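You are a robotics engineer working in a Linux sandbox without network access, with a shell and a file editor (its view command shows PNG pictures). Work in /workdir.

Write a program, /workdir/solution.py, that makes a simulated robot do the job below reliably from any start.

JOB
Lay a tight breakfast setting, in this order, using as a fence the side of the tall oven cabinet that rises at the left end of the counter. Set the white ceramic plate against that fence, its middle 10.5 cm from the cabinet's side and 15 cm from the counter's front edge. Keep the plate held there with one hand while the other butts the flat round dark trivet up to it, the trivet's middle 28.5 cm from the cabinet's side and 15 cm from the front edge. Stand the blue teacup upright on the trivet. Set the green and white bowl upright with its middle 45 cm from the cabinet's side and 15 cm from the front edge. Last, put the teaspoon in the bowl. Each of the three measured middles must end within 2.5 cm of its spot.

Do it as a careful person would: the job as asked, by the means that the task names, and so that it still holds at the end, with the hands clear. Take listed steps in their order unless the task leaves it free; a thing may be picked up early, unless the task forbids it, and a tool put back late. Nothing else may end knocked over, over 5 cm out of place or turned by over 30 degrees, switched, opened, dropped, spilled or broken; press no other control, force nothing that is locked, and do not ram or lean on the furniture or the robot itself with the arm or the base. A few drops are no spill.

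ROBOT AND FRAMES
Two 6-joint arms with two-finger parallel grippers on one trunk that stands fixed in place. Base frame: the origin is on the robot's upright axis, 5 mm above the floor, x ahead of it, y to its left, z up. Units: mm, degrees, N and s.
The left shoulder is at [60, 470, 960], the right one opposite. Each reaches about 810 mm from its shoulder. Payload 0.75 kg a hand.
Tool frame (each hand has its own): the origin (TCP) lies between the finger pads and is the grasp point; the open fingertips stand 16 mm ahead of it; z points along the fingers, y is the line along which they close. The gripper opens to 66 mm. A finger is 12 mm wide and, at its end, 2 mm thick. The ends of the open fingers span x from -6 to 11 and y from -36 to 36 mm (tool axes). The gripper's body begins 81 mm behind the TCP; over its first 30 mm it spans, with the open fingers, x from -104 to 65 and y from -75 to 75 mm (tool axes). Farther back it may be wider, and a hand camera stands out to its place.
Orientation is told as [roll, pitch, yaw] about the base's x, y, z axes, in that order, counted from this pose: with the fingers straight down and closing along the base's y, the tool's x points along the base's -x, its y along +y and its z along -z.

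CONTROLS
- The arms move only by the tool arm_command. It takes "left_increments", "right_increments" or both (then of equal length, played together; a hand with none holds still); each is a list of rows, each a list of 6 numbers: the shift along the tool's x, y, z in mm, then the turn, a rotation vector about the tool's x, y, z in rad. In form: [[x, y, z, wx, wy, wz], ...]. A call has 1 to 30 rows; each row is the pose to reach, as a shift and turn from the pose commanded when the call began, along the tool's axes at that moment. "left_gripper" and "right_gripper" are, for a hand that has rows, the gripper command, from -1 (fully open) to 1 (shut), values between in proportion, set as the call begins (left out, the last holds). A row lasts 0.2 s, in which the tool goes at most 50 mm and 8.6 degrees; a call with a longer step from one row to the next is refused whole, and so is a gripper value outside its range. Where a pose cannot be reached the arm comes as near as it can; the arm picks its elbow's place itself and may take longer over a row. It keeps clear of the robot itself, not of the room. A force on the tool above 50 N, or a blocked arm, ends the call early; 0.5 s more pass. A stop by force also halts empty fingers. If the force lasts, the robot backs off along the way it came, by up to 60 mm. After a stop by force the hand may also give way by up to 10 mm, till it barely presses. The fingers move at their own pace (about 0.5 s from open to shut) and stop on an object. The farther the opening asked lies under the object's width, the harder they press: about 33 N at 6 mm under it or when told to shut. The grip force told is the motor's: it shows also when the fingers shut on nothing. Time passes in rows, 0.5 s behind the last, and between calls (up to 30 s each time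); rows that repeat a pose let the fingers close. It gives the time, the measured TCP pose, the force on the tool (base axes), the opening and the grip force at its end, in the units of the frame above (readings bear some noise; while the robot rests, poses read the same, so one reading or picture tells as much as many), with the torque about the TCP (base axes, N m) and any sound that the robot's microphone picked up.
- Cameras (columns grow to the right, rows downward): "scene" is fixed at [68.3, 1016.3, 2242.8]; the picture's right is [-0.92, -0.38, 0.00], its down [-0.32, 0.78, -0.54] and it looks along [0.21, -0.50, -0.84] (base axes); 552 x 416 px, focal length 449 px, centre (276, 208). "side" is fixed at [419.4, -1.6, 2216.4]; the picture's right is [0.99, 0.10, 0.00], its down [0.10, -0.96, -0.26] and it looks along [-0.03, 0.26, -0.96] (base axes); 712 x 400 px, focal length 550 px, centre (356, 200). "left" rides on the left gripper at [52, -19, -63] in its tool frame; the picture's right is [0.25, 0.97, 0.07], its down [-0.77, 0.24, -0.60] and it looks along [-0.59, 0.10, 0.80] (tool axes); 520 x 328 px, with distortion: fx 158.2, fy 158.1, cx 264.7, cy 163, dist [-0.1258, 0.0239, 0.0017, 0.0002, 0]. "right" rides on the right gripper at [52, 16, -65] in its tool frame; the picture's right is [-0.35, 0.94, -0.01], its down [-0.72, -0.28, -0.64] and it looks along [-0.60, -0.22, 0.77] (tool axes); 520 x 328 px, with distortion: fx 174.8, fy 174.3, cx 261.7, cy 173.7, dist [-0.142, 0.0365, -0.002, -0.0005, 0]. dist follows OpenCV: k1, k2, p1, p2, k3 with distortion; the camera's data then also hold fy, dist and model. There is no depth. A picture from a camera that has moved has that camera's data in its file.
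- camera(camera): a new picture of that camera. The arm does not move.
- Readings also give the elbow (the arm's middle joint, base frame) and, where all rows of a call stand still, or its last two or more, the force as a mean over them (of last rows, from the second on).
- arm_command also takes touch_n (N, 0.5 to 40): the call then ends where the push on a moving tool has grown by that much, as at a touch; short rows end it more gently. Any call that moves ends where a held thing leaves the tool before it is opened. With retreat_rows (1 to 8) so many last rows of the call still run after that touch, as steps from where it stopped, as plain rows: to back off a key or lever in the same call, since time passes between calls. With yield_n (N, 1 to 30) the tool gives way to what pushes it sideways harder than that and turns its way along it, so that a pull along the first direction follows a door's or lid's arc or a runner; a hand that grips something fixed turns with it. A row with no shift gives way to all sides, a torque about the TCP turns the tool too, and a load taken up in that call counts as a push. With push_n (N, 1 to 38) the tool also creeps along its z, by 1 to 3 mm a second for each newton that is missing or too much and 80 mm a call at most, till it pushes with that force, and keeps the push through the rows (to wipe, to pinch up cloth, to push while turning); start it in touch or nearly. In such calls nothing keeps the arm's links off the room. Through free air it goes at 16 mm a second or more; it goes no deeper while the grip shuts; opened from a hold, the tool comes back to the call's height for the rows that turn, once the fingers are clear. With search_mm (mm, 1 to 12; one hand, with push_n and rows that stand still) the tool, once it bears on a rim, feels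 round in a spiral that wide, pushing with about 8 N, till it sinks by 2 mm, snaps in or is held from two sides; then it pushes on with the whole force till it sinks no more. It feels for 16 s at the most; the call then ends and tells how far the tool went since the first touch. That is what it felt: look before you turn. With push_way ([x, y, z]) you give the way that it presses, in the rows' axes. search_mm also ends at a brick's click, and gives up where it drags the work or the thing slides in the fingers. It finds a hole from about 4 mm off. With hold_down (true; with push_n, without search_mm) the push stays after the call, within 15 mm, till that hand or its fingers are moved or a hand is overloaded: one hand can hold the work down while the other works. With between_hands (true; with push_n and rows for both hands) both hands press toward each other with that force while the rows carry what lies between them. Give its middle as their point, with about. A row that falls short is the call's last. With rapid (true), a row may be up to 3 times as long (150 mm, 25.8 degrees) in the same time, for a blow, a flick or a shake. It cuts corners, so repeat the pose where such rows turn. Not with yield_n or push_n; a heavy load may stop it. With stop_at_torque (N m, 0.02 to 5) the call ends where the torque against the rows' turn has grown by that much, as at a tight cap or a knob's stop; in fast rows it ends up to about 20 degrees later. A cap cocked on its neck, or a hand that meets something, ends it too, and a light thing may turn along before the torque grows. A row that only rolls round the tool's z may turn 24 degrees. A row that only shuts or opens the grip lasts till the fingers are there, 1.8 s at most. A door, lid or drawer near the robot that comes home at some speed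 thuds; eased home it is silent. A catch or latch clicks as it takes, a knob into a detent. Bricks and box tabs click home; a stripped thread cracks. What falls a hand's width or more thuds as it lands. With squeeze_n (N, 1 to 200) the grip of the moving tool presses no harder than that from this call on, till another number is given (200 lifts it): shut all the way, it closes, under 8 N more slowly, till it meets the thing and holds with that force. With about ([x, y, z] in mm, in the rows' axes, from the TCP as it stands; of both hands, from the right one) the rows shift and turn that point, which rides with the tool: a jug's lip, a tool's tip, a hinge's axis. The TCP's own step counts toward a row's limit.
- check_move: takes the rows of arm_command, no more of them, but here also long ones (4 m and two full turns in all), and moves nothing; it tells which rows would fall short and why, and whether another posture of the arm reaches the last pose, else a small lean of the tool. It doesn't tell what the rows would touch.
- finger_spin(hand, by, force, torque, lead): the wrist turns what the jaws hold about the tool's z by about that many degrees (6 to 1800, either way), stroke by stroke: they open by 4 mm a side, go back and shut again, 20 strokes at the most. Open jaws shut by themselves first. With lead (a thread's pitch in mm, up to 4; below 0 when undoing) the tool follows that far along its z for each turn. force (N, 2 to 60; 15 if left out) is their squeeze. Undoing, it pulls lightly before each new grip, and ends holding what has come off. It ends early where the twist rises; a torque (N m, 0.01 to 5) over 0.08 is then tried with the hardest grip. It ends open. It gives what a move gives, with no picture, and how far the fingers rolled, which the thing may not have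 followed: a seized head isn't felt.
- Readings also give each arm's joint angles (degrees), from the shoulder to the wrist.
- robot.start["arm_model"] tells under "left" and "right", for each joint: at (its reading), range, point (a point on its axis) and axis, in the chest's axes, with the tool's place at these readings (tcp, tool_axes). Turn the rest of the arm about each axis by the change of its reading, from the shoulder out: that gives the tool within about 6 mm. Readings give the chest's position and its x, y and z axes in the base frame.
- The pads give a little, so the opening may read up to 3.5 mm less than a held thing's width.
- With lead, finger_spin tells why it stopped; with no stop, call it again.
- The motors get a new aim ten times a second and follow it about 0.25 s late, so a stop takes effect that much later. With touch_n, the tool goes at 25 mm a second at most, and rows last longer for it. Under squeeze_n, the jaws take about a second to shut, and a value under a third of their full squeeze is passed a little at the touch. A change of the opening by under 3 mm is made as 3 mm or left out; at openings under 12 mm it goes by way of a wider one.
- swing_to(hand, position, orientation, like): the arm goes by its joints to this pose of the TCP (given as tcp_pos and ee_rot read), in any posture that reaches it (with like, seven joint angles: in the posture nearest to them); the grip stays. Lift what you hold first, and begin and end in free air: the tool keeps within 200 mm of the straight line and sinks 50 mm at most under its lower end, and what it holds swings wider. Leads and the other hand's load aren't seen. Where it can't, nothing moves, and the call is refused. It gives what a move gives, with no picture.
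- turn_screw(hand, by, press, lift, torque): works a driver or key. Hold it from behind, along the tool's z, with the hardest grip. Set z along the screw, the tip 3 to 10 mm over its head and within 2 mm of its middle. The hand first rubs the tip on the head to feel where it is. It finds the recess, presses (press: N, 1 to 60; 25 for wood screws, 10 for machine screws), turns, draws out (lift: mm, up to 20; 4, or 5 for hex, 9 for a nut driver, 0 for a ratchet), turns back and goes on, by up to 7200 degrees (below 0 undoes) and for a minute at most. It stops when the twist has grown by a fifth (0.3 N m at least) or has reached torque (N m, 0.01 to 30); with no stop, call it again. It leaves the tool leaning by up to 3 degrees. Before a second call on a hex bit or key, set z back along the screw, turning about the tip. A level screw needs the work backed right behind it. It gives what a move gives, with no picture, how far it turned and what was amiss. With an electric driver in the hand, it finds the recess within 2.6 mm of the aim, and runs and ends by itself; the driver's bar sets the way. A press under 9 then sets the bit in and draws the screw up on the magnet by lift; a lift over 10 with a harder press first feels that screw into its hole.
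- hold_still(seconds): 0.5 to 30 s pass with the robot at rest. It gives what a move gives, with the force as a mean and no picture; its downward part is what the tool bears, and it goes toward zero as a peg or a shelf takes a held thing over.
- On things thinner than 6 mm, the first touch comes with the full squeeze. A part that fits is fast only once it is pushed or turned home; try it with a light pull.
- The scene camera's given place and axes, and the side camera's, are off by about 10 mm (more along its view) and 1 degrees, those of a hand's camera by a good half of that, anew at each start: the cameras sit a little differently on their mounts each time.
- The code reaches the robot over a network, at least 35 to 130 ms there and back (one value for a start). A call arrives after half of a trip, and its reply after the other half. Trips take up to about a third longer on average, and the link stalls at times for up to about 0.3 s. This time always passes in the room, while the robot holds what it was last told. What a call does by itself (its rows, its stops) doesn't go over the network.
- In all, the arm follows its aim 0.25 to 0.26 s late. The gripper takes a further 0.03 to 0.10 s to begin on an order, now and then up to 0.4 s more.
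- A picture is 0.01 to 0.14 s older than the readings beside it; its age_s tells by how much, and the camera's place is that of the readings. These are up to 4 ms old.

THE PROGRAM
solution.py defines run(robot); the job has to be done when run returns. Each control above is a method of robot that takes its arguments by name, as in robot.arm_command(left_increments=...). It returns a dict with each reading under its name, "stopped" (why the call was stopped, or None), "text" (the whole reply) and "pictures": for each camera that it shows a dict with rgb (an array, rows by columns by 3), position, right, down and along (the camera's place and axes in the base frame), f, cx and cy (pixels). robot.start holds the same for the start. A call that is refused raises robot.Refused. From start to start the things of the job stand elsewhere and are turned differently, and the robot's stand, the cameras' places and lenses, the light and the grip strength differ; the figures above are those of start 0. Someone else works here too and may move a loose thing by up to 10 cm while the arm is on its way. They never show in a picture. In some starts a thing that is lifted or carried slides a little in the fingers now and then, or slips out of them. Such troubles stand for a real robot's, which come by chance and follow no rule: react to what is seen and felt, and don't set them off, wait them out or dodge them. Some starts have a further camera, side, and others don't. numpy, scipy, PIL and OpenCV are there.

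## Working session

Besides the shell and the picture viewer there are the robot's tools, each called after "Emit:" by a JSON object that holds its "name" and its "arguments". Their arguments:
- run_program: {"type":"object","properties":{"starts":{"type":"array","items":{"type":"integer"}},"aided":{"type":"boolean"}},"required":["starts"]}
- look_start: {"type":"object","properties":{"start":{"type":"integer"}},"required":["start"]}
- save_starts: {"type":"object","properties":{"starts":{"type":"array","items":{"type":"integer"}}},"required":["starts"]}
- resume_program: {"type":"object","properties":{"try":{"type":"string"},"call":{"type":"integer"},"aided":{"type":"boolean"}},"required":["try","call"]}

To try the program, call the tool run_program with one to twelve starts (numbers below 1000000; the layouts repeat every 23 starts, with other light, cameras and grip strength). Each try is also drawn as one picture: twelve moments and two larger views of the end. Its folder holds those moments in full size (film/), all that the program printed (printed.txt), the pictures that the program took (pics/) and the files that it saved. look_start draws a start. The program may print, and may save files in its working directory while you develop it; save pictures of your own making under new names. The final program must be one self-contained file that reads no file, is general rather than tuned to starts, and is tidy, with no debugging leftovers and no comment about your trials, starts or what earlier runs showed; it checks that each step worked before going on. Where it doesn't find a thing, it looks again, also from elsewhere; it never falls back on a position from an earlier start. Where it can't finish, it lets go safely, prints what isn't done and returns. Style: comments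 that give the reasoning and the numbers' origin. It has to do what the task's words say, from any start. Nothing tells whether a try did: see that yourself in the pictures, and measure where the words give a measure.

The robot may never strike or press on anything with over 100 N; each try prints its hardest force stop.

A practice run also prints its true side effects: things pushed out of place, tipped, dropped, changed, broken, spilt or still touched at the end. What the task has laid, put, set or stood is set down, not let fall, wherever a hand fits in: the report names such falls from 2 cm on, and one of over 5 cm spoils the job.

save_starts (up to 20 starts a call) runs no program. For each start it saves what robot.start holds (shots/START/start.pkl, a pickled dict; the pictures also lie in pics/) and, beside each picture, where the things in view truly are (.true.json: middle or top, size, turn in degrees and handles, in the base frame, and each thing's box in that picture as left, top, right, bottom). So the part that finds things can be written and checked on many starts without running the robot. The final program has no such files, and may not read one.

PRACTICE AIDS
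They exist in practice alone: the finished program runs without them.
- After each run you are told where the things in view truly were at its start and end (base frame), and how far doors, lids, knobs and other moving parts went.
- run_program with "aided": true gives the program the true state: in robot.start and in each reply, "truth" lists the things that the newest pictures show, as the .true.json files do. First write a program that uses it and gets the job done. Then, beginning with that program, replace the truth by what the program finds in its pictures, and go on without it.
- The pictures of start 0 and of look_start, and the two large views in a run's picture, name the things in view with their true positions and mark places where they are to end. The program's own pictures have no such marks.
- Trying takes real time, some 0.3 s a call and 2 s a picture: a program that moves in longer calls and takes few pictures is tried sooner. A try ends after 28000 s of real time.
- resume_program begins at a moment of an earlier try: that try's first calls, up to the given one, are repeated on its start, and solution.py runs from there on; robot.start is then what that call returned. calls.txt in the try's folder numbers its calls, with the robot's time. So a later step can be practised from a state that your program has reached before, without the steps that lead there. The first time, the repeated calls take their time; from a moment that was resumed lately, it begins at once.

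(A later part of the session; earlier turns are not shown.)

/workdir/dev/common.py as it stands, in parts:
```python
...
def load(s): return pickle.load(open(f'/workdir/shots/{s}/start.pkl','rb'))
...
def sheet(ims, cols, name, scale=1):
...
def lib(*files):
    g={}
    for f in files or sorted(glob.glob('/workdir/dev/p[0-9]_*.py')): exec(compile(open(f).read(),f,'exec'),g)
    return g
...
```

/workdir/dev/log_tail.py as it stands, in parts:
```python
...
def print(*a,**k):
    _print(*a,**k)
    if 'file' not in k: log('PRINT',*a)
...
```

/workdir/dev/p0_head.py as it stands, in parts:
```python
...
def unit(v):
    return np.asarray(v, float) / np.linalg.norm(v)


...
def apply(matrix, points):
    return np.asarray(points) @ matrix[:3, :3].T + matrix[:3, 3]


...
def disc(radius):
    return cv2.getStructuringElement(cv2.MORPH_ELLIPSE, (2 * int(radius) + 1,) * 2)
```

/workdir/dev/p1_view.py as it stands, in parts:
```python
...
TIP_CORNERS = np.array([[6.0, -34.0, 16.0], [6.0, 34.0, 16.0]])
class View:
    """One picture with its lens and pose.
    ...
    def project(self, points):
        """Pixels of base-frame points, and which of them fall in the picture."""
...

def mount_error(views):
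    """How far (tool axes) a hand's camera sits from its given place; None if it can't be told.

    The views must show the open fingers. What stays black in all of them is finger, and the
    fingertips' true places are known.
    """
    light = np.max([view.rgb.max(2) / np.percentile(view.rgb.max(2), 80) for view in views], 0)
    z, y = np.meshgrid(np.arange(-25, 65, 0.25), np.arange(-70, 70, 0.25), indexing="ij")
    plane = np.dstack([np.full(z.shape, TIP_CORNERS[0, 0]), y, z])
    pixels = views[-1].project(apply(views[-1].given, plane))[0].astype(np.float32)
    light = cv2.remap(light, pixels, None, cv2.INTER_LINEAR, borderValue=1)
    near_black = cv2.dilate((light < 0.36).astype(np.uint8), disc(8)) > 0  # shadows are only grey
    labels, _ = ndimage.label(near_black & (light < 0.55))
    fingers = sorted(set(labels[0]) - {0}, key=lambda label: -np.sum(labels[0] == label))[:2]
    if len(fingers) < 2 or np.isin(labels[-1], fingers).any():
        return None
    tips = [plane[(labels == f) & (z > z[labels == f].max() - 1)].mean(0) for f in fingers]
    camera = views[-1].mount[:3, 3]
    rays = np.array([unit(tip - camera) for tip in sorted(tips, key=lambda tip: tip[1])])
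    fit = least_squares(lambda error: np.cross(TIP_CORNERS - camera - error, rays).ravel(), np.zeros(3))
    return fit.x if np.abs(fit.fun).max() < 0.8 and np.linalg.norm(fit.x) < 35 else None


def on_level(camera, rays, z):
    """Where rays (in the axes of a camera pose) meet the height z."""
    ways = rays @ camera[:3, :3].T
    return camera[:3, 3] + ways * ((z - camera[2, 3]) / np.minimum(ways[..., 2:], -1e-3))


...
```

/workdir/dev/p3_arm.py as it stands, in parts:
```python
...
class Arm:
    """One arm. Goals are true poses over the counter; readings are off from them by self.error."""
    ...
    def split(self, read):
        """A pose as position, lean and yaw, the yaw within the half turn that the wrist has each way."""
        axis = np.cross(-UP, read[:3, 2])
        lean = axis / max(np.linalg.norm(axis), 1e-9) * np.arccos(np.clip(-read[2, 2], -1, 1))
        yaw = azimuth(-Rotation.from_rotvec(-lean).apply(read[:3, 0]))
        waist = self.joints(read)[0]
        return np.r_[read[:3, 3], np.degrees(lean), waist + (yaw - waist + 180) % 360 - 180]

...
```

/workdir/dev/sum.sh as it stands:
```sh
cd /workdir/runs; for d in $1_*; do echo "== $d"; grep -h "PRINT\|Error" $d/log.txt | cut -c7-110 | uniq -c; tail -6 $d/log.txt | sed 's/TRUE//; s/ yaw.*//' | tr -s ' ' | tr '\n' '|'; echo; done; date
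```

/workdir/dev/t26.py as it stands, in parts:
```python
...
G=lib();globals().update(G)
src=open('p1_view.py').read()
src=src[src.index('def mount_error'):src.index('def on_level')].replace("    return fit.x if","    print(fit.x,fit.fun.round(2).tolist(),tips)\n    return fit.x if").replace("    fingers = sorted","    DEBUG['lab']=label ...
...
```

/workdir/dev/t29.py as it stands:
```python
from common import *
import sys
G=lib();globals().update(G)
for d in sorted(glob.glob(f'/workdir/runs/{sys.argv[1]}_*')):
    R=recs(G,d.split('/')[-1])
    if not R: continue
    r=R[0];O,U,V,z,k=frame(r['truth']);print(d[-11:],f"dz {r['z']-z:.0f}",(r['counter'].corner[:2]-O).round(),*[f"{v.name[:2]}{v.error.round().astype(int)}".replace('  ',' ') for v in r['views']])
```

```bash
cd /workdir/dev; sh sum.sh 014; sh sum.sh 015; cd ../runs; grep -h "find trivet\|find plate" 015_start3/log.txt 015_start8/log.txt | cut -c1-120 | head -50
```

```text
== 014_start1
      1 The setting is laid.
60.303228239999996|plate [ 96. 139.] z[ 0. 20.] tilt 0|trivet [281. 147.] z[-2. 10.] tilt 0|cup [275. 142.] z[10. 72.] tilt 0|bowl [442. 143.] z[ 0. 63.] tilt 0|spoon [464. 161.] z[-1. 89.] tilt 38|
== 014_start12
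      1 ise RuntimeError('input and output rank must be > 0')
      1 eError: input and output rank must be > 0
1.039462842|plate [300. 150.] z[ 0. 20.] tilt 0|trivet [508. 77.] z[-1. 11.] tilt 0|cup [394. 321.] z[ 0. 62.] tilt 0|bowl [715. 91.] z[ 0. 64.] tilt 0|spoon [552. 302.] z[ 0. 14.] tilt 0|
== 014_start16
      1 Not done: holding the plate while the trivet was butted up to it: only the hand that held the plate can 
63.96849686400001|plate [ 97. 148.] z[ 0. 20.] tilt 0|trivet [269. 146.] z[-2. 10.] tilt 0|cup [271. 147.] z[10. 73.] tilt 0|bowl [450. 153.] z[ 0. 68.] tilt 0|spoon [473. 165.] z[ 2. 91.] tilt 33|
== 014_start2
      1 The setting is laid.
61.748655152000005|plate [ 95. 149.] z[ 0. 20.] tilt 0|trivet [274. 151.] z[-2. 10.] tilt 0|cup [274. 154.] z[10. 72.] tilt 0|bowl [456. 155.] z[ 0. 67.] tilt 0|spoon [442. 174.] z[ 0. 91.] tilt 34|
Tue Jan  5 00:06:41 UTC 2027
== 015_start12
      2 Setback: the right arm was stopped: stopped in row 6 (right hand): the force on the tool passed its limi
      3 Setback: the right arm was stopped: stopped in row 7 (right hand): the force on the tool passed its limi
      4 Setback: the right arm was stopped: stopped in row 6 (right hand): the force on the tool passed its limi
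      1 Setback: the right arm was stopped: stopped in row 7 (right hand): the force on the tool passed its limi
      1 Setback: the right arm was stopped: stopped in row 6 (right hand): the force on the tool passed its limi
      1 Setback: the right arm was stopped: stopped in row 7 (right hand): the force on the tool passed its limi
      1 Setback: the right arm was stopped: stopped in row 6 (right hand): the force on the tool passed its limi
      1 Setback: the right arm was stopped: stopped in row 7 (right hand): the force on the tool passed its limi
      2 Setback: the right arm was stopped: stopped in row 6 (right hand): the force on the tool passed its limi
      1 Setback: the right arm was stopped: stopped in row 7 (right hand): the force on the tool passed its limi
      1 Not done: putting the trivet in its place; putting the cup in its place; putting the bowl in its place; 
81.434448828|plate [ 95. 151.] z[ 0. 20.] tilt 0|trivet [508. 77.] z[-1. 11.] tilt 0|cup [394. 321.] z[ 0. 62.] tilt 0|bowl [715. 91.] z[ 0. 64.] tilt 0|spoon [552. 302.] z[ 0. 14.] tilt 0|
== 015_start15
      1 noside
      1 Setback: the right arm was stopped: stopped in row 3 (right hand): the force on the tool passed its limi
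      1 Setback: the right arm was stopped: stopped in row 4 (right hand): the force on the tool passed its limi
      1 Setback: the right arm was stopped: stopped in row 3 (right hand): the force on the tool passed its limi
      1 Setback: the right arm was stopped: stopped in row 4 (right hand): the force on the tool passed its limi
      1 Setback: the trivet is nowhere to be seen.
      1 Setback: the left arm was stopped: stopped in row 10 (left hand): the force on the tool passed its limit
      7 Setback: the trivet is nowhere to be seen.
      1 Not done: holding the plate while the trivet was butted up to it: only the hand that held the plate can 
268.978946635|plate [ 95. 129.] z[ 0. 20.] tilt 0|trivet [253. 142.] z[-1. 11.] tilt 0|cup [270. 150.] z[10. 72.] tilt 0|bowl [441. 144.] z[ 0. 67.] tilt 0|spoon [462. 156.] z[ 1. 90.] tilt 34|
== 015_start18
      1 noside
      1 Setback: the right arm was stopped: stopped in row 6 (right hand): the force on the tool passed its limi
      1 Setback: the right arm was stopped: stopped in row 4 (right hand): the force on the tool passed its limi
      1 Setback: the right arm was stopped: stopped in row 3 (right hand): the force on the tool passed its limi
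      1 Setback: the right arm was stopped: stopped in row 4 (right hand): the force on the tool passed its limi
      2 Setback: the right arm was stopped: stopped in row 6 (right hand): the force on the tool passed its limi
      1 Setback: the right arm was stopped: stopped in row 10 (right hand): the force on the tool passed its lim
      2 Setback: the right arm was stopped: stopped in row 4 (right hand): the force on the tool passed its limi
      1 Setback: the right arm was stopped: stopped in row 3 (right hand): the force on the tool passed its limi
      3 Setback: the right arm was stopped: stopped in row 6 (right hand): the force on the tool passed its limi
      1 Setback: the right arm was stopped: stopped in row 4 (right hand): the force on the tool passed its limi
      1 Setback: the right arm was stopped: stopped in row 6 (right hand): the force on the tool passed its limi
      1 Setback: the right arm was stopped: stopped in row 4 (right hand): the force on the tool passed its limi
      1 Setback: the right arm was stopped: stopped in row 5 (right hand): the force on the tool passed its limi
      1 Not done: putting the trivet in its place; putting the cup in its place; putting the bowl in its place; 
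81.72964981400001|plate [ 97. 147.] z[ 0. 20.] tilt 0|trivet [480. 103.] z[-1. 11.] tilt 0|cup [478. 274.] z[ 0. 62.] tilt 0|bowl [773. 103.] z[ 0. 72.] tilt 0|spoon [628. 280.] z[ 0. 15.] tilt 0|
== 015_start3
      1 Not done: holding the plate while the trivet was butted up to it: only the hand that held the plate can 
149.687705304|plate [100. 161.] z[ 0. 20.] tilt 0|trivet [269. 149.] z[-2. 10.] tilt 0|cup [270. 151.] z[10. 72.] tilt 0|bowl [467. 145.] z[ 0. 69.] tilt 0|spoon [443. 161.] z[ 2. 93.] tilt 34|
== 015_start4
      1 noside
      2 Setback: the right arm was stopped: stopped in row 7 (right hand): the force on the tool passed its limi
      1 Setback: the right arm was stopped: stopped in row 6 (right hand): the force on the tool passed its limi
      1 Setback: the right arm was stopped: stopped in row 11 (right hand): the force on the tool passed its lim
      1 Setback: the right arm was stopped: stopped in row 1 (right hand): the force on the tool passed its limi
      2 Setback: the right arm was stopped: stopped in row 5 (right hand): the force on the tool passed its limi
      2 Setback: the right arm was stopped: stopped in row 6 (right hand): the force on the tool passed its limi
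      1 Setback: the right arm was stopped: stopped in row 5 (right hand): the force on the tool passed its limi
      2 Setback: the right arm was stopped: stopped in row 6 (right hand): the force on the tool passed its limi
      1 Setback: the right arm was stopped: stopped in row 10 (right hand): the force on the tool passed its lim
      1 Setback: the right arm was stopped: stopped in row 4 (right hand): the force on the tool passed its limi
      1 Setback: the right arm was stopped: stopped in row 11 (right hand): the force on the tool passed its lim
      2 Setback: the right arm was stopped: stopped in row 6 (right hand): the force on the tool passed its limi
      1 Not done: putting the trivet in its place; putting the cup in its place; putting the bowl in its place; 
83.0634005|plate [ 96. 147.] z[ 0. 20.] tilt 0|trivet [469. 108.] z[-1. 11.] tilt 0|cup [443. 260.] z[ 0. 62.] tilt 0|bowl [689. 96.] z[ 0. 64.] tilt 0|spoon [636. 282.] z[ 0. 14.] tilt 0|
== 015_start5
      1 noside
      1 Setback: the plate is no longer seen where it was.
      1 Not done: holding the plate while the trivet was butted up to it: only the hand that held the plate can 
48.23753619|plate [103. 147.] z[ 0. 20.] tilt 0|trivet [299. 150.] z[-2. 10.] tilt 0|cup [303. 151.] z[10. 73.] tilt 0|bowl [461. 139.] z[ 0. 70.] tilt 0|spoon [454. 113.] z[ 1. 94.] tilt 33|
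== 015_start7
      1 Setback: the right arm was stopped: stopped in row 9 (right hand): the force on the tool passed its limi
      1 Setback: the spoon is not between the fingers.
      1 The setting is laid.
88.555769435|plate [ 95. 146.] z[-1. 19.] tilt 0|trivet [291. 159.] z[-2. 10.] tilt 0|cup [294. 156.] z[ 9. 72.] tilt 0|bowl [444. 146.] z[ 0. 68.] tilt 0|spoon [423. 127.] z[-1. 95.] tilt 36|
== 015_start8
      1 The setting is laid.
73.63623525199999|plate [ 95. 151.] z[ 0. 20.] tilt 0|trivet [278. 157.] z[-1. 11.] tilt 0|cup [292. 157.] z[10. 72.] tilt 0|bowl [451. 157.] z[ 0. 71.] tilt 0|spoon [434. 177.] z[ 2. 95.] tilt 33|
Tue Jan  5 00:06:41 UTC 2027
  find trivet OK 0.83 r75.0 [483.  99.   0.]  TRUE [489. 100.] z[-2. 10.] tilt 0 yaw -95.0
  find plate OK 0.76 r97.0 [295. 148.   0.]  TRUE [301. 149.] z[ 0. 20.] tilt 0 yaw -95.0
  find plate OK 1.13 r97.0 [295. 149.   0.]  TRUE [301. 149.] z[ 0. 20.] tilt 0 yaw -95.0
  find plate OK 1.07 r97.0 [295. 149.   0.]  TRUE [301. 149.] z[ 0. 20.] tilt 0 yaw -95.0
  find plate OK 0.93 r97.0 [116. 152.   0.]  TRUE [119. 151.] z[-2. 24.] tilt 2 yaw -95.0
  find plate OK 0.96 r97.0 [ 95. 152.   0.]  TRUE [ 98. 151.] z[-2. 25.] tilt 2 yaw -95.0
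  find trivet OK 0.87 r72.0 [485.  99.   0.]  TRUE [489. 100.] z[-2. 10.] tilt 0 yaw -95.0
  find trivet OK 0.81 r75.0 [484.  99.   0.]  TRUE [489. 100.] z[-2. 10.] tilt 0 yaw -95.0
  find trivet OK 0.91 r72.0 [269. 148.   0.]  TRUE [269. 149.] z[-2. 10.] tilt 0 yaw -93.0
  find plate OK 1.11 r97.0 [ 93. 152.   0.]  TRUE [ 96. 151.] z[-3. 26.] tilt 2 yaw -94.0
  find trivet OK 0.56 r75.0 [267. 149.   0.]  TRUE [269. 149.] z[-2. 10.] tilt 0 yaw -93.0 HELD TRUE [276. 150.] z[ 8. 7
  find plate OK 1.10 r97.0 [ 94. 151.   0.]  TRUE [ 96. 151.] z[ 0. 20.] tilt 0 yaw -94.0
  find plate OK 1.08 r97.0 [ 94. 151.   0.]  TRUE [ 96. 151.] z[ 0. 20.] tilt 0 yaw -94.0
  find plate OK 0.79 r97.0 [115. 151.   0.]  TRUE [118. 152.] z[ 0. 20.] tilt 0 yaw -95.0
  find plate OK 0.87 r97.0 [ 98. 149.   0.]  TRUE [101. 149.] z[-1. 21.] tilt 0 yaw -95.0
  find trivet OK 0.48 r72.0 [269. 148.   0.]  TRUE [269. 149.] z[-2. 10.] tilt 0 yaw -93.0
  find trivet OK 0.62 r72.0 [267. 149.   0.]  TRUE [269. 149.] z[-2. 10.] tilt 0 yaw -93.0
  find trivet OK 0.50 r75.0 [267. 150.   0.]  TRUE [269. 149.] z[-2. 10.] tilt 0 yaw -93.0
  find trivet OK 0.50 r72.0 [269. 149.   0.]  TRUE [269. 149.] z[-2. 10.] tilt 0 yaw -93.0
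  find trivet NO 0.34 r75.0 [267. 149.   0.]  TRUE [269. 149.] z[-2. 10.] tilt 0 yaw -93.0
  find trivet NO 0.36 r75.0 [267. 149.   0.]  TRUE [269. 149.] z[-2. 10.] tilt 0 yaw -93.0
  find trivet NO 0.36 r75.0 [267. 149.   0.]  TRUE [269. 149.] z[-2. 10.] tilt 0 yaw -93.0
  find trivet OK 0.44 r75.0 [267. 149.   0.]  TRUE [269. 149.] z[-2. 10.] tilt 0 yaw -93.0
  find plate OK 0.66 r99.0 [105. 184.   0.]  TRUE [108. 186.] z[ 0. 20.] tilt 0 yaw -110.0
  find plate OK 1.09 r97.0 [105. 185.   0.]  TRUE [108. 186.] z[ 0. 20.] tilt 0 yaw -110.0
  find plate OK 0.91 r97.0 [105. 185.   0.]  TRUE [108. 186.] z[ 0. 20.] tilt 0 yaw -110.0
  find plate OK 0.77 r97.0 [117. 151.   0.]  TRUE [121. 152.] z[-2. 23.] tilt 1 yaw -111.0
  find plate OK 0.89 r97.0 [ 98. 149.   0.]  TRUE [101. 149.] z[-3. 25.] tilt 2 yaw -112.0
  find trivet OK 0.59 r75.0 [266. 150.   0.]  TRUE [269. 149.] z[-2. 10.] tilt 0 yaw -93.0
  find trivet OK 0.52 r75.0 [266. 150.   0.]  TRUE [269. 149.] z[-2. 10.] tilt 0 yaw -93.0
  find trivet NO 0.33 r75.0 [267. 149.   0.]  TRUE [269. 149.] z[-2. 10.] tilt 0 yaw -93.0
  find trivet NO 0.37 r75.0 [267. 149.   0.]  TRUE [269. 149.] z[-2. 10.] tilt 0 yaw -93.0
  find trivet NO 0.37 r75.0 [267. 149.   0.]  TRUE [269. 149.] z[-2. 10.] tilt 0 yaw -93.0
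  find trivet OK 0.43 r75.0 [268. 149.   0.]  TRUE [269. 149.] z[-2. 10.] tilt 0 yaw -93.0
  find plate OK 0.78 r97.0 [105. 177.   0.]  TRUE [108. 179.] z[ 0. 20.] tilt 0 yaw -123.0
  find plate OK 1.11 r97.0 [105. 178.   0.]  TRUE [108. 179.] z[ 0. 20.] tilt 0 yaw -123.0
  find plate OK 0.97 r97.0 [106. 177.   0.]  TRUE [108. 179.] z[ 0. 20.] tilt 0 yaw -123.0
  find plate OK 0.77 r97.0 [114. 155.   0.]  TRUE [117. 154.] z[-2. 24.] tilt 1 yaw -122.0
  find plate OK 0.86 r97.0 [ 95. 149.   0.]  TRUE [ 98. 148.] z[-3. 25.] tilt 2 yaw -122.0
  find trivet OK 0.59 r75.0 [268. 150.   0.]  TRUE [269. 149.] z[-2. 10.] tilt 0 yaw -93.0
  find trivet OK 0.50 r75.0 [267. 149.   0.]  TRUE [269. 149.] z[-2. 10.] tilt 0 yaw -93.0
  find trivet OK 0.53 r75.0 [267. 149.   0.]  TRUE [269. 149.] z[-2. 10.] tilt 0 yaw -93.0
  find trivet OK 0.47 r75.0 [268. 149.   0.]  TRUE [269. 149.] z[-2. 10.] tilt 0 yaw -93.0
  find plate OK 0.97 r97.0 [100. 158.   0.]  TRUE [102. 157.] z[ 0. 20.] tilt 0 yaw -124.0
  find trivet OK 0.48 r75.0 [267. 149.   0.]  TRUE [269. 149.] z[-2. 10.] tilt 0 yaw -93.0
  find trivet OK 0.50 r75.0 [267. 149.   0.]  TRUE [269. 149.] z[-2. 10.] tilt 0 yaw -93.0
  find trivet OK 0.49 r75.0 [268. 149.   0.]  TRUE [269. 149.] z[-2. 10.] tilt 0 yaw -93.0
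  find plate OK 0.95 r97.0 [102. 168.   0.]  TRUE [104. 168.] z[ 0. 20.] tilt 0 yaw -126.0
  find plate OK 1.12 r97.0 [102. 167.   0.]  TRUE [104. 168.] z[ 0. 20.] tilt 0 yaw -126.0
  find plate OK 1.08 r97.0 [102. 167.   0.]  TRUE [104. 168.] z[ 0. 20.] tilt 0 yaw -126.0
```

```bash
cd /workdir/runs; grep -n "" 015_start3/log.txt | grep -n "plate\|plan\|grip l\|mv l" | cut -d: -f2- | sed -n '28,100p' | cut -c1-190
```

```text
47:  find plate OK 0.96 r97.0 [ 95. 152.   0.]  TRUE [ 98. 151.] z[-2. 25.] tilt 2 yaw -95.0
48:  plan 8 right (array([562.,  81.,  16.]), array([ 0., -0.,  0., 72.])) (array([343., 133.,  17.]), array([14., -5.,  0., 72.]))
49:  plan 8 right (array([562.,  81.,  16.]), array([ 0., -0.,  0., 72.])) (array([343., 133.,  17.]), array([14., -5.,  0., 72.]))
54:  plan 5 right (array([561.,  82.,  16.]), array([ 0., -0.,  0., 72.])) (array([337., 134.,  17.]), array([14., -5.,  0., 72.]))
72:  find plate OK 1.11 r97.0 [ 93. 152.   0.]  TRUE [ 96. 151.] z[-3. 26.] tilt 2 yaw -94.0
73:   #93 grip l (26,) {} 26.0 [93. 52. 29.]
74:   #94 mv l [93. 30. 50.] miss [ 1.8 -1.   5.6 -0.3 -0.7 -0.2] J [ 56  -9   0 133 -63  38   6] o 26.0
75:   #95 mv l [ 94. -19. 103.] miss [ 2.2 -3.4  9.7 -1.  -0.9 -0.3] J [ 66 -20   0 132 -54  52  -2] o 26.0
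76:   #96 grip l (66.0,) {} 66.0 [ 98. -18. 115.]
77:  plan 15 right (array([366., 276.,  58.]), array([ 32., -24.,   0.,  62.])) (array([251., 116.,  67.]), array([ 32., -24.,   0.,  62.]))
78:   #97 mv l [ 98. -18. 165.] miss [ 1.2 -1.   0.7 -0.1 -0.4  0. ] J [ 66 -23   0 124 -48  58 -11] o 66.0
79:   #98 mv l [  98. -153.  239.] miss [ 0.5  0.3  1.1 -0.1 -1.2 -0. ] J [ 66 -20   0  93  -1 105   8] o 66.0
85:  plan 11 right (array([366., 276.,  58.]), array([ 32., -24.,   0.,  62.])) (array([251., 116.,  67.]), array([ 32., -24.,   0.,  62.]))
109:  plan 10 left (array([93., 52., 22.]), array([ -4., -45.,   0., -95.])) (array([105.,  49.,  22.]), array([ -4., -45.,   0., -95.]))
111:   #136 mv l [ 93. -12. 165.] miss [ 1.3  5.8 -0.8  0.7 -0.   0.9] J [ 63 -23   0 122 -44  60 -18] o 66.0
112:   #137 mv l [ 93. -12.  85.] miss [ 0.9  1.4  1.9  0.8 -0.   0. ] J [ 63 -17   0 133 -52  48  -3] o 66.0
114:  find plate OK 1.10 r97.0 [ 94. 151.   0.]  TRUE [ 96. 151.] z[ 0. 20.] tilt 0 yaw -94.0
115:  plan 1 left (array([94., 51., 22.]), array([ -4., -45.,   0., -95.])) (array([105.,  49.,  22.]), array([ -4., -45.,   0., -95.]))
116:   #142 grip l (26,) {} 26.0 [ 96. -11.  85.]
117:   #143 mv l [94. 19. 53.] miss [ 1.6  7.1 -2.5  1.1  0.1  0.5] J [ 57 -11   0 135 -59  40   2] o 26.0
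118:   #144 mv l [94. 19. 53.] miss [ 0.2 -2.4  1.2  0.4 -0.3 -0.3] J [ 58 -11   0 134 -60  40   2] o 26.0
120:  find plate OK 1.08 r97.0 [ 94. 151.   0.]  TRUE [ 96. 151.] z[ 0. 20.] tilt 0 yaw -94.0
121:   #149 mv l [94. 51. 22.] miss [ 0.   2.1  1.3  0.8 -0.5  0.2] J [ 52  -3   0 133 -68  34   9] o 26.0
122:   #150 grip l (0,) {'squeeze': 32} 3.4 [92. 52. 24.]
123:   #151 mv l [117.  49.  22.] miss [ 3.2  3.8  2.3  0.3 -0.4  0.4] J [ 55   0   0 130 -66  35   9] o 3.6
125:  find plate OK 0.79 r97.0 [115. 151.   0.]  TRUE [118. 152.] z[ 0. 20.] tilt 0 yaw -95.0
126:   #156 mv l [95. 48. 22.] miss [ 1.3 -0.2  3.2  0.4 -0.5  0. ] J [ 53  -3   0 133 -68  34   9] o 3.4
128:  find plate OK 0.87 r97.0 [ 98. 149.   0.]  TRUE [101. 149.] z[-1. 21.] tilt 0 yaw -95.0
129:  plan inf
130:  plan inf
131:   #161 grip l (26,) {} 26.5 [93. 50. 24.]
132:   #162 mv l [93. 28. 45.] miss [ 1.4  0.3  1.1  0.1 -0.4 -0. ] J [ 56  -8   0 134 -63  38   5] o 26.5
133:   #163 mv l [ 93. -21.  94.] miss [-0.4  2.4 -0.1  0.2 -0.4  0.1] J [ 66 -20   0 134 -53  52  -2] o 26.5
134:   #164 grip l (66.0,) {} 65.5 [ 91. -21.  95.]
135:  plan 11 left (array([186., 141.,  16.]), array([  0.,  -0.,   0., -89.])) (array([200., 142.,  16.]), array([  0.,  -0.,   0., -89.]))
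136:   #165 mv l [ 91. -21. 165.] miss [-0.3 -1.6  3.2 -0.1 -0.5 -0.1] J [ 66 -24   0 123 -46  62 -15] o 65.5
137:   #166 mv l [185. 139. 165.] miss [ 3.2  2.7 -1.2  0.7 -0.7  0.4] J [ 40  35   0  36  -1 106 -51] o 65.5
138:   #167 mv l [186. 141. 106.] miss [  3.4   2.2 -10.2   1.4   0.5   0.3] J [ 40  35   0  50  -1  96 -51] o 65.5
141:  plan 12 left (array([256.,  71.,  16.]), array([  0.,  -0.,   0., -14.])) (array([258.,  82.,  16.]), array([  0.,  -0.,   0., -14.]))
142:   #172 mv l [186. 131. 165.] miss [ 2.3 -0.6  0.9  0.  -0.9  0.3] J [ 40  36   0  34  -1 107 -51] o 65.5
143:   #173 mv l [256.  71. 165.] miss [ 2.6 -2.  -0.5  0.3 -0.8 -0.1] J [ 51  37   0  32  -2 109  36] o 65.5
144:   #174 mv l [256.  71. 106.] miss [ 2.7  3.6 -4.4  1.1 -0.1  0. ] J [51 32  0 54 -2 93 36] o 65.5
147:  plan 11 left (array([198., 113.,  16.]), array([  0.,  -0.,   0., -67.])) (array([208., 118.,  16.]), array([  0.,  -0.,   0., -67.]))
148:   #179 mv l [250.  73. 165.] miss [ 0.   3.4 -0.1  0.7 -0.2  0.4] J [ 51  34   0  37  -3 107  36] o 65.5
149:   #180 mv l [198. 113. 165.] miss [ 0.   1.   2.8  0.3 -0.7  0.3] J [ 43  32   0  39  -1 106 -25] o 65.5
150:   #181 mv l [198. 113. 106.] miss [ 2.8  4.1  3.9  0.6 -0.5  0.4] J [ 43  29   0  56  -1  92 -25] o 65.5
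153:  plan 8 left (array([188., 131.,  16.]), array([  0.,  -0.,   0., -81.])) (array([200., 144.,  16.]), array([  0.,  -0.,   0., -90.]))
154:   #186 grip l (66.0,) {} 65.5 [195. 115. 109.]
155:   #187 mv l [188. 131.  61.] miss [-1.7  2.7 -3.   1.1  0.3  0.5] J [ 41  31   0  63  -2  85 -40] o 65.5
156:   #188 mv l [188. 131.  61.] miss [ 2.3  2.6 -0.7  0.7 -0.3  0.2] J [ 41  31   0  62  -2  85 -41] o 65.5
157:   #189 mv l [188. 131.  61.] miss [ 1.6  2.7 -2.4  0.9 -0.2  0.2] J [ 41  31   0  62  -2  85 -41] o 65.5
160:   #194 mv l [189. 130.  11.] miss [ 0.6  1.9  9.5  0.3 -1.1  0.3] J [ 41  32   0  69  -2  76 -40] o 65.0
161:   #195 mv l [191. 130.   1.] miss [ 1.9  3.6 18.4  0.1 -1.7  0.8] J [ 41  32   0  69  -2  75 -40] o 64.2
162:   #196 mv l [200. 144.  11.] miss [ 6.   7.4 11.1  0.2 -1.9  1.6] J [ 40  35   0  62  -3  78 -49] o 65.0
163:   #197 mv l [208. 139.   1.] miss [11.7 14.4 20.6  0.3 -2.6  1.7] J [ 41  35   0  63  -3  78 -48] o 65.3
164:   #198 mv l [185. 140.  34.] miss [-0.5  1.8 -0.7  0.5 -0.3 -0.2] J [ 41  32   0  67  -4  77 -48] o 65.5
165:   #199 grip l (66.0,) {} 65.5 [184. 139.  34.]
166:   #200 mv l [184. 137.  82.] miss [ 1.7  1.7  2.4  0.  -0.4  0.3] J [ 41  30   0  60  -4  86 -48] o 65.5
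167:   #201 mv l [184. 135. 154.] miss [ 1.4  0.7 -0.4  0.6 -0.5  0.2] J [ 41  32   0  42  -5 101 -49] o 65.5
168:   #202 grip l (66.0,) {} 65.5 [183. 136. 153.]
171:  plan 13 left (array([207., 152., 165.]), array([-13., -15.,   0., -41.])) (array([207., 152., 165.]), array([-13., -15.,   0., -41.]))
172:   #207 mv l [183. 137. 165.] miss [ 0.1  1.2 -0.7  0.1 -0.3  0.1] J [ 41  34   0  38  -5 104 -49] o 65.5
173:   #208 mv l [207. 152. 165.] miss [ 0.   2.7 -1.1  1.2 -0.2 -0.1] J [41 22  0 59 -2 77 -1] o 65.5
177:  plan 4 left (array([231., 108., 165.]), array([ -7.,  -7.,   0., -46.])) (array([231., 108., 165.]), array([ -7.,  -7.,   0., -46.]))
178:   #213 mv l [231. 108. 165.] miss [ 3.7  0.5  0.6  0.1 -0.9  0.3] J [46 27  0 48 -2 92  0] o 65.5
181:  find plate OK 0.66 r99.0 [105. 184.   0.]  TRUE [108. 186.] z[ 0. 20.] tilt 0 yaw -110.0
182:  plan 11 left (array([105.,  81.,  22.]), array([ -4., -45.,   0., -95.])) (array([105.,  47.,  22.]), array([ -4., -45.,   0., -95.]))
183:   #218 mv l [105.  18. 165.] miss [-2.9  3.2  3.9 -0.1 -0.4  0.4] J [ 59 -18   0 117 -45  57 -18] o 65.5
184:   #219 mv l [105.  18.  85.] miss [ 0.8  3.7 -2.3  1.   0.2  0.7] J [ 58 -11   0 128 -56  46  -2] o 65.5
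186:  find plate OK 1.09 r97.0 [105. 185.   0.]  TRUE [108. 186.] z[ 0. 20.] tilt 0 yaw -110.0
187:  plan 1 left (array([105.,  84.,  22.]), array([ -4., -45.,   0., -95.])) (array([105.,  49.,  22.]), array([ -4., -45.,   0., -95.]))
188:   #224 grip l (26,) {} 26.5 [98. 28. 85.]
189:   #225 mv l [105.  53.  53.] miss [ 0.9  5.7  0.2  0.9 -0.2  0.5] J [ 53  -6   0 129 -59  37  -2] o 26.5
```

```bash
cd /workdir/runs; for s in 7 15; do echo == $s; grep "locate right\|PRINT" 015_start$s/log.txt | cut -c1-80 | head -32; done; grep -h "locate [lr]" 01[45]_*/log.txt | awk '$3<50' | cut -c1-70 | head -40
```

```text
== 7
  locate right 299 [-0. -0. -0. -0. -0.  0.]
  locate right 207 [-1.6  2.1 -0.4 -0.  -3.   4.9]
  locate right 164 [-1.7  2.2 -0.8  0.  -3.1  5.2]
PRINT Setback: the right arm was stopped: stopped in row 9 (right hand): the for
  locate right 255 [-1.8  2.  -0.6 -0.1 -3.3  4.8]
  locate right 295 [-1.7  2.1 -0.7 -0.  -3.2  4.9]
  locate right 259 [-1.9  2.  -0.8  0.  -3.1  5.3]
  locate right 226 [-5.5  4.6 -0.2 -1.4 -6.4  3. ]
  locate right 183 [-1.6  1.   3.1 -2.1 -3.4  5.5]
  locate right 107 [-1.6  1.7  2.  -2.3 -3.9  5.6]
  locate right 146 [-3.9  4.6  2.7 -1.  -4.3  4.5]
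  locate right 138 [-3.   5.5  2.7 -3.7 -2.8  5.3]
  locate right 128 [-3.7  6.5  2.2 -3.9 -3.   5. ]
  locate right 222 [-5.1  7.7  3.5 -3.2 -2.8  5.6]
  locate right 218 [-2.2  2.1  0.  -1.7 -3.6  5.4]
  locate right 262 [-3.   4.5  0.8 -1.2 -1.3  5.7]
  locate right 273 [-2.4  4.4  0.8 -1.3 -1.3  6. ]
PRINT Setback: the spoon is not between the fingers.
  locate right 260 [-2.9  4.5  1.1 -1.5 -1.4  5.5]
  locate right 240 [-2.8  4.2  1.5 -1.3 -1.3  5.8]
  locate right 289 [-2.6  4.8  1.1 -1.5 -1.2  6. ]
  locate right 259 [-1.8  3.9 -0.3 -0.6 -5.8  3.3]
  locate right 251 [-0.9  3.2 -0.9 -0.3 -5.6  3.3]
PRINT The setting is laid.
== 15
PRINT noside
  locate right 324 [ 0.  0. -0. -0.  0. -0.]
  locate right 171 [ 5.6 -0.2 -1.9 -2.9 -2.9 -0.3]
  locate right 308 [ 6.6  0.1 -2.  -2.8 -3.   0.1]
  locate right 179 [ 4.5  3.9 -7.9 -2.6 -2.2 -1. ]
  locate right 159 [ 2.5  8.4 -8.  -2.1 -1.8  0. ]
  locate right 207 [ 2.7  9.4 -8.5 -2.1 -1.9 -0. ]
PRINT Setback: the right arm was stopped: stopped in row 3 (right hand): the for
  locate right 236 [ 2.7  7.4 -6.9 -2.1 -1.8 -0.5]
  locate right 242 [ 2.4 10.2 -9.2 -2.1 -1.7  0.4]
  locate right 204 [ 1.8 10.6 -8.8 -2.1 -1.6  0.2]
PRINT Setback: the right arm was stopped: stopped in row 4 (right hand): the for
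  locate right 287 [ 2.6  8.9 -7.9 -2.2 -1.7 -0. ]
  locate right 218 [ 1.9 10.  -8.9 -2.3 -1.6  0.3]
  locate right 205 [ 1.8 10.9 -9.3 -2.1 -1.8  0.2]
PRINT Setback: the right arm was stopped: stopped in row 3 (right hand): the for
  locate right 301 [ 1.6  8.9 -7.7 -2.2 -1.8 -0.4]
  locate right 223 [ 1.6 10.3 -9.1 -2.3 -1.7  0.4]
  locate right 202 [ 1.3 10.7 -8.9 -2.2 -1.7  0. ]
PRINT Setback: the right arm was stopped: stopped in row 4 (right hand): the for
  locate right 259 [ 1.9  8.4 -7.3 -2.2 -1.7 -0.2]
  locate right 234 [ 1.4  9.8 -9.  -2.2 -1.7  0.2]
  locate right 203 [ 1.8 11.2 -9.5 -2.1 -1.8  0. ]
  locate right 0 [ 1.8 11.2 -9.5 -2.1 -1.8  0. ]
  locate right 115 [-2.2 11.3 -2.6 -0.4 -2.6  1.2]
  locate right 175 [ 3.6 -0.5  2.1 -2.3 -2.8 -0.1]
  locate right 190 [ 4.4 -2.   1.2 -2.9 -2.3 -0.1]
  locate right 151 [ 4.8 -1.4  0.  -2.9 -2.3  0.3]
  locate right 184 [ 2.5  6.6  1.6 -1.  -3.3 -1.4]
  locate right 194 [ 7.7  1.2 -6.4 -2.9 -1.5 -0.3]
  locate right 185 [ 7.8  2.2 -7.  -2.9 -1.5 -0.2]
  locate right 199 [ 5.2  8.1  5.6 -1.  -3.1  0.8]
  locate left 38 [-8.2 -2.2  5.2  5.3  4.  -2.1]
  locate left 0 [-8.2 -2.2  5.2  5.3  4.  -2.1]
  locate left 0 [-8.2 -2.2  5.2  5.3  4.  -2.1]
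  locate left 0 [ 0.4  2.6 -1.4 -2.9 -1.1  2.9]
  locate left 0 [ 0.4  2.6 -1.4 -2.9 -1.1  2.9]
  locate left 48 [ 0.7  1.  -1.2 -2.   0.8  3.3]
  locate left 0 [10.6  3.9  3.9  5.1  0.2  0.8]
  locate left 0 [10.6  3.9  3.9  5.1  0.2  0.8]
  locate right 29 [ 0.9 -1.8  4.8  1.2  0.5 -1.6]
  locate left 0 [-7.2 16.5 -5.3  2.3 -1.5 -1.6]
  locate left 0 [-7.2 16.5 -5.3  2.3 -1.5 -1.6]
  locate left 0 [-7.2 16.5 -5.3  2.3 -1.5 -1.6]
  locate left 32 [  1.    7.2 -14.3  -4.9   3.    0.2]
  locate left 0 [  1.    7.2 -14.3  -4.9   3.    0.2]
  locate left 0 [  1.    7.2 -14.3  -4.9   3.    0.2]
  locate right 0 [ 1.8 11.2 -9.5 -2.1 -1.8  0. ]
  locate left 0 [-22.9  17.3  -0.4   0.9  -0.7   2.7]
  locate left 24 [ -7.3  13.1 -12.4  -2.4   1.2   1.1]
  locate left 0 [ -7.3  13.1 -12.4  -2.4   1.2   1.1]
  locate left 0 [ -7.3  13.1 -12.4  -2.4   1.2   1.1]
  locate left 23 [ -0.7  12.4 -17.4  -1.7   1.9   1.7]
  locate left 0 [ -0.7  12.4 -17.4  -1.7   1.9   1.7]
  locate left 0 [ -0.7  12.4 -17.4  -1.7   1.9   1.7]
  locate left 0 [8.8 5.3 3.5 1.  0.6 2.6]
  locate left 0 [8.8 5.3 3.5 1.  0.6 2.6]
  locate left 0 [9.4 2.2 3.2 0.5 0.5 2.8]
  locate left 18 [9.4 2.2 3.2 0.5 0.5 2.8]
  locate left 0 [10.1  1.9  3.8  0.9  2.2  3.2]
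  locate left 38 [ 5.4 -3.  17.7 -0.1  4.7  5.4]
  locate left 0 [9.3 2.3 4.5 1.  1.8 2.8]
  locate left 47 [14.8  1.5  4.4  1.1  1.9  4.1]
  locate left 0 [9.5 2.  2.3 0.4 0.3 2.6]
  locate left 0 [9.1 2.7 1.6 0.3 0.2 2.7]
  locate left 31 [ 1.  17.3 12.8  3.9  3.4  5.9]
  locate left 32 [ 2.1 -7.4  2.3  9.5  3.  11.2]
  locate left 18 [ 2.1 -7.4  2.3  9.5  3.  11.2]
  locate left 21 [ 2.1 -7.4  2.3  9.5  3.  11.2]
  locate left 0 [ 2.1 -7.4  2.3  9.5  3.  11.2]
  locate left 39 [ 3.9 20.  -2.8  7.4  2.6 -0.6]
  locate left 0 [ 3.9  4.7 -8.5  1.5  1.9  0. ]
```

```bash
cd /workdir/dev && mkdir -p bak15 && cp p*_*.py log_tail.py bak15/ && python3 - <<'E'
import re
def sub(f,a,b):
    s=open(f).read(); assert s.count(a)==1,(f,a,s.count(a)); open(f,'w').write(s.replace(a,b))
def between(f,a,b,new):
    s=open(f).read(); i=s.index(a); j=s.index(b,i); open(f,'w').write(s[:i]+new+s[j:])

between('p1_view.py','def mount_error','def on_level','''def sight_fingertips(view, light):
    """The camera's shift (tool axes) that puts the ends of the two black shapes on the fingertips."""
    z, y = np.meshgrid(np.arange(-25, 65, 0.25), np.arange(-70, 70, 0.25), indexing="ij")
    plane = np.dstack([np.full(z.shape, TIP_CORNERS[0, 0]), y, z])
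    pixels = view.project(apply(view.given, plane))[0].astype(np.float32)
    light = cv2.remap(light, pixels, None, cv2.INTER_LINEAR, borderValue=1)
    near_black = cv2.dilate((light < 0.36).astype(np.uint8), disc(8)) > 0  # shadows are only grey
    labels, _ = ndimage.label(near_black & (light < 0.55))
    fingers = sorted(set(labels[0]) - {0}, key=lambda label: -np.sum(labels[0] == label))[:2]
    if len(fingers) < 2 or np.isin(labels[-1], fingers).any():
        return None
    tips = [plane[(labels == f) & (z > z[labels == f].max() - 1)].mean(0) for f in fingers]
    camera = view.mount[:3, 3]
    rays = np.array([unit(tip - camera) for tip in sorted(tips, key=lambda tip: tip[1])])
    fit = least_squares(lambda error: np.cross(TIP_CORNERS - camera - error, rays).ravel(), np.zeros(3))
    return fit.x if np.abs(fit.fun).max() < 0.8 and np.linalg.norm(fit.x) < 35 else None


def mount_error(views):
    """How far (tool axes) a hand's camera sits from its given place; None if it can't be told yet.

    The views show the open fingers, which are black in all of them. Something dark behind a finger
    makes it look longer, so the answer has to stand also without each pixel's lightest view.
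    """
    lights = np.sort([view.rgb.max(2) / np.percentile(view.rgb.max(2), 80) for view in views], axis=0)
    errors = [sight_fingertips(views[-1], light) for light in lights[-2:]]
    errors = [error for error in errors if error is not None]
    return errors[1] if len(errors) == 2 and np.linalg.norm(errors[0] - errors[1]) < 2 else None


''')
E
cat > t30.py <<'E'
from common import *
import sys
G=lib();globals().update(G)
for d in sorted(glob.glob('/workdir/runs/01[2-5]_*')):
  s=int(d.split('start')[1]);st=load(s)
  for h in('right','left'):
    a=Arm(type('R',(),dict(start=st)),h);vs=[];o=[]
    for f in sorted(glob.glob(f'{d}/pics/*_{h}.png'))[1:7]:
        p=dict(st['pictures'][h]);p['rgb']=cv2.imread(f)[:,:,::-1];vs.append(View(h,p,a.read))
        if len(vs)>1:o.append(G['mount_error'](vs))
    print(s,h,*o)
E
python3 t30.py
```

```text
0 right
0 left None None None None [ 1.  -3.4 -3.3]
1 right None
1 left None [ 4.3 -5.7 -2.6] [ 4.3 -5.7 -2.6]
7 right None None None
7 left None None None None [-4.8  5.1  6. ]
10 right None None [-9.8 -1.4 10.5] None None
10 left None None [ 0.7 -4.5  0.9] [ 0.8 -4.5  0.8]
7 right None None [-7.8  2.6 -0.3] [-7.8  2.6 -0.2] [-7.8  2.6 -0.2]
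7 left None None [-4.8  5.2  6.1] [-4.8  5.2  6.1] [-4.8  5.2  6.1]
1 right None [-11.3   5.3   1. ] [-11.3   5.3   1. ] [-11.3   5.3   0.9] [-11.2   5.4   0.7]
1 left None [ 4.2 -5.7 -2.6] [ 4.3 -5.7 -2.7] [ 4.3 -5.7 -2.7] None
12 right
12 left
16 right
16 left None None [ 1.6 -1.  -0.3] [ 1.6 -1.  -0.3] [ 1.6 -1.  -0.3]
2 right None [-3.7  1.1  2.9] [-3.7  1.1  2.9] [-3.7  1.1  2.9] [-3.7  1.1  2.9]
2 left None None [ 3.1 -2.4 -0.5] [ 3.1 -2.4 -0.5] [ 3.2 -2.4 -0.3]
12 right None None [-2.4  0.5  1.2] [-2.4  0.5  1.2] [-2.4  0.5  1.2]
12 left None None [-3.1 -1.3 -3.4] None None
15 right None None [-6.7  0.4  5.2] [-6.7  0.4  5.2] [-6.7  0.4  5.2]
15 left None None [-1.6 -5.  -6.9] [-1.6 -5.  -6.9] [-1.6 -5.  -6.9]
18 right None None None [-6.5 -1.4  2.1] [-6.5 -1.4  2.1]
18 left None [-5.8 -1.2  7.6] [-5.8 -1.2  7.6] [-5.7 -1.2  7.5] None
3 right None [4.7 3.8 3.5] [4.7 3.8 3.5] [4.7 3.8 3.5] [4.7 3.8 3.5]
3 left None None [ 6.   3.1 -2.7] [ 6.1  3.  -2.8] [ 6.1  3.  -2.8]
4 right None None None None [-0.2  0.8  2.6]
4 left None None None [-6.  -4.8  4.7] [-6.  -4.7  4.8]
5 right
5 left None None [ 16.2  -1.5 -16.4] [ 16.2  -1.5 -16.2] [ 16.2  -1.6 -16.2]
7 right None None [-8.   2.4 -0. ] [-7.9  2.5 -0.2] [-7.9  2.5 -0.2]
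7 left None None [-4.8  5.2  6.1] [-4.8  5.2  6.1] None
8 right None None [-4.6  5.4 -3.6] [-4.6  5.4 -3.7] [-4.6  5.4 -3.7]
8 left None [2.  1.  3.9] [2.  1.1 4. ] [2.  1.1 4.1] [2.  1.1 4.1]
```

```bash
cd /workdir/dev && python3 t29.py 015; cat > t33.py <<'E'
from common import *
G=lib();globals().update(G)
s=5;d='/workdir/runs/015_start5';st=load(s);h='left'
a=Arm(type('R',(),dict(start=st)),h);ims=[]
for f in sorted(glob.glob(f'{d}/pics/*_{h}.png'))[1:7]:
    p=dict(st['pictures'][h]);p['rgb']=cv2.imread(f)[:,:,::-1];v=View(h,p,a.read);im=p['rgb'].copy()
    for e,c in((np.zeros(3),(255,0,0)),(np.array([16.2,-1.5,-16.4]),(0,255,0))):
        for t in TIP_CORNERS: cv2.circle(im,tuple(v.project(apply(a.read,t-e))[0].round().astype(int).tolist()),2,c,1)
    ims.append(im)
sheet(ims,3,'o.png')
E
python3 t33.py
```

```text
015_start12 dz -8 [4. 8.] ri[ 0 0 -5 -2 1 -2] le[-1 -1 4 3 -1 -2] si[6 5 5 0 0 0] sc[ 2 3 -2 0 -1 0]
015_start15 dz -5 [-4.  8.] ri[ 4 1 0 -3 -2 -1] le[-3 0 0 -3 1 1] le[ 0 -1 0 -3 0 1] sc[-2 -1 -1 -1 0 -1]
015_start18 dz -14 [0. 8.] ri[-5 -1 13 0 1 3] le[ 2 2 -6 -3 2 0] le[ 2 0 -6 -3 1 0] sc[10 -4 -5 1 1 0]
/015_start3 dz 4 [ -4. -13.] ri[-2 -1 2 -1 -2 0] le[ 1 2 -1 1 2 0] le[0 0 1 1 2 1] si[-1 -2 2 0 0 0] sc[ 9 -3 -9 -1 0 0]
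/015_start4 dz -9 [-2.  4.] ri[-7 -1 11 -1 1 3] le[ 2 0 -5 1 1 -1] le[ 2 1 -4 0 1 -1] sc[ 15 -7 -12 -1  0  0]
/015_start5 dz 0 [-2. -7.] le[ 0 1 -1 0 -1 1] le[-1 0 0 1 0 1] le[ 0 -2 0 1 0 1] sc[ 7 -1 9 0 0 0]
/015_start7 dz -1 [-1.  2.] ri[-3 4 0 -1 -3 5] le[ 0 -1 -1 2 -2 -1] le[ 1 -2 0 2 -1 -1] si[8 0 2 0 0 0] sc[ 7 -6 5 0 0 0]
/015_start8 dz 1 [ 7. -3.] ri[-3 6 0 0 -3 0] le[ 0 -2 -1 -1 1 3] le[ 2 -4 0 0 0 3] si[-1 -7 11 -1 0 0] sc[3 2 1 0 0 0]
```

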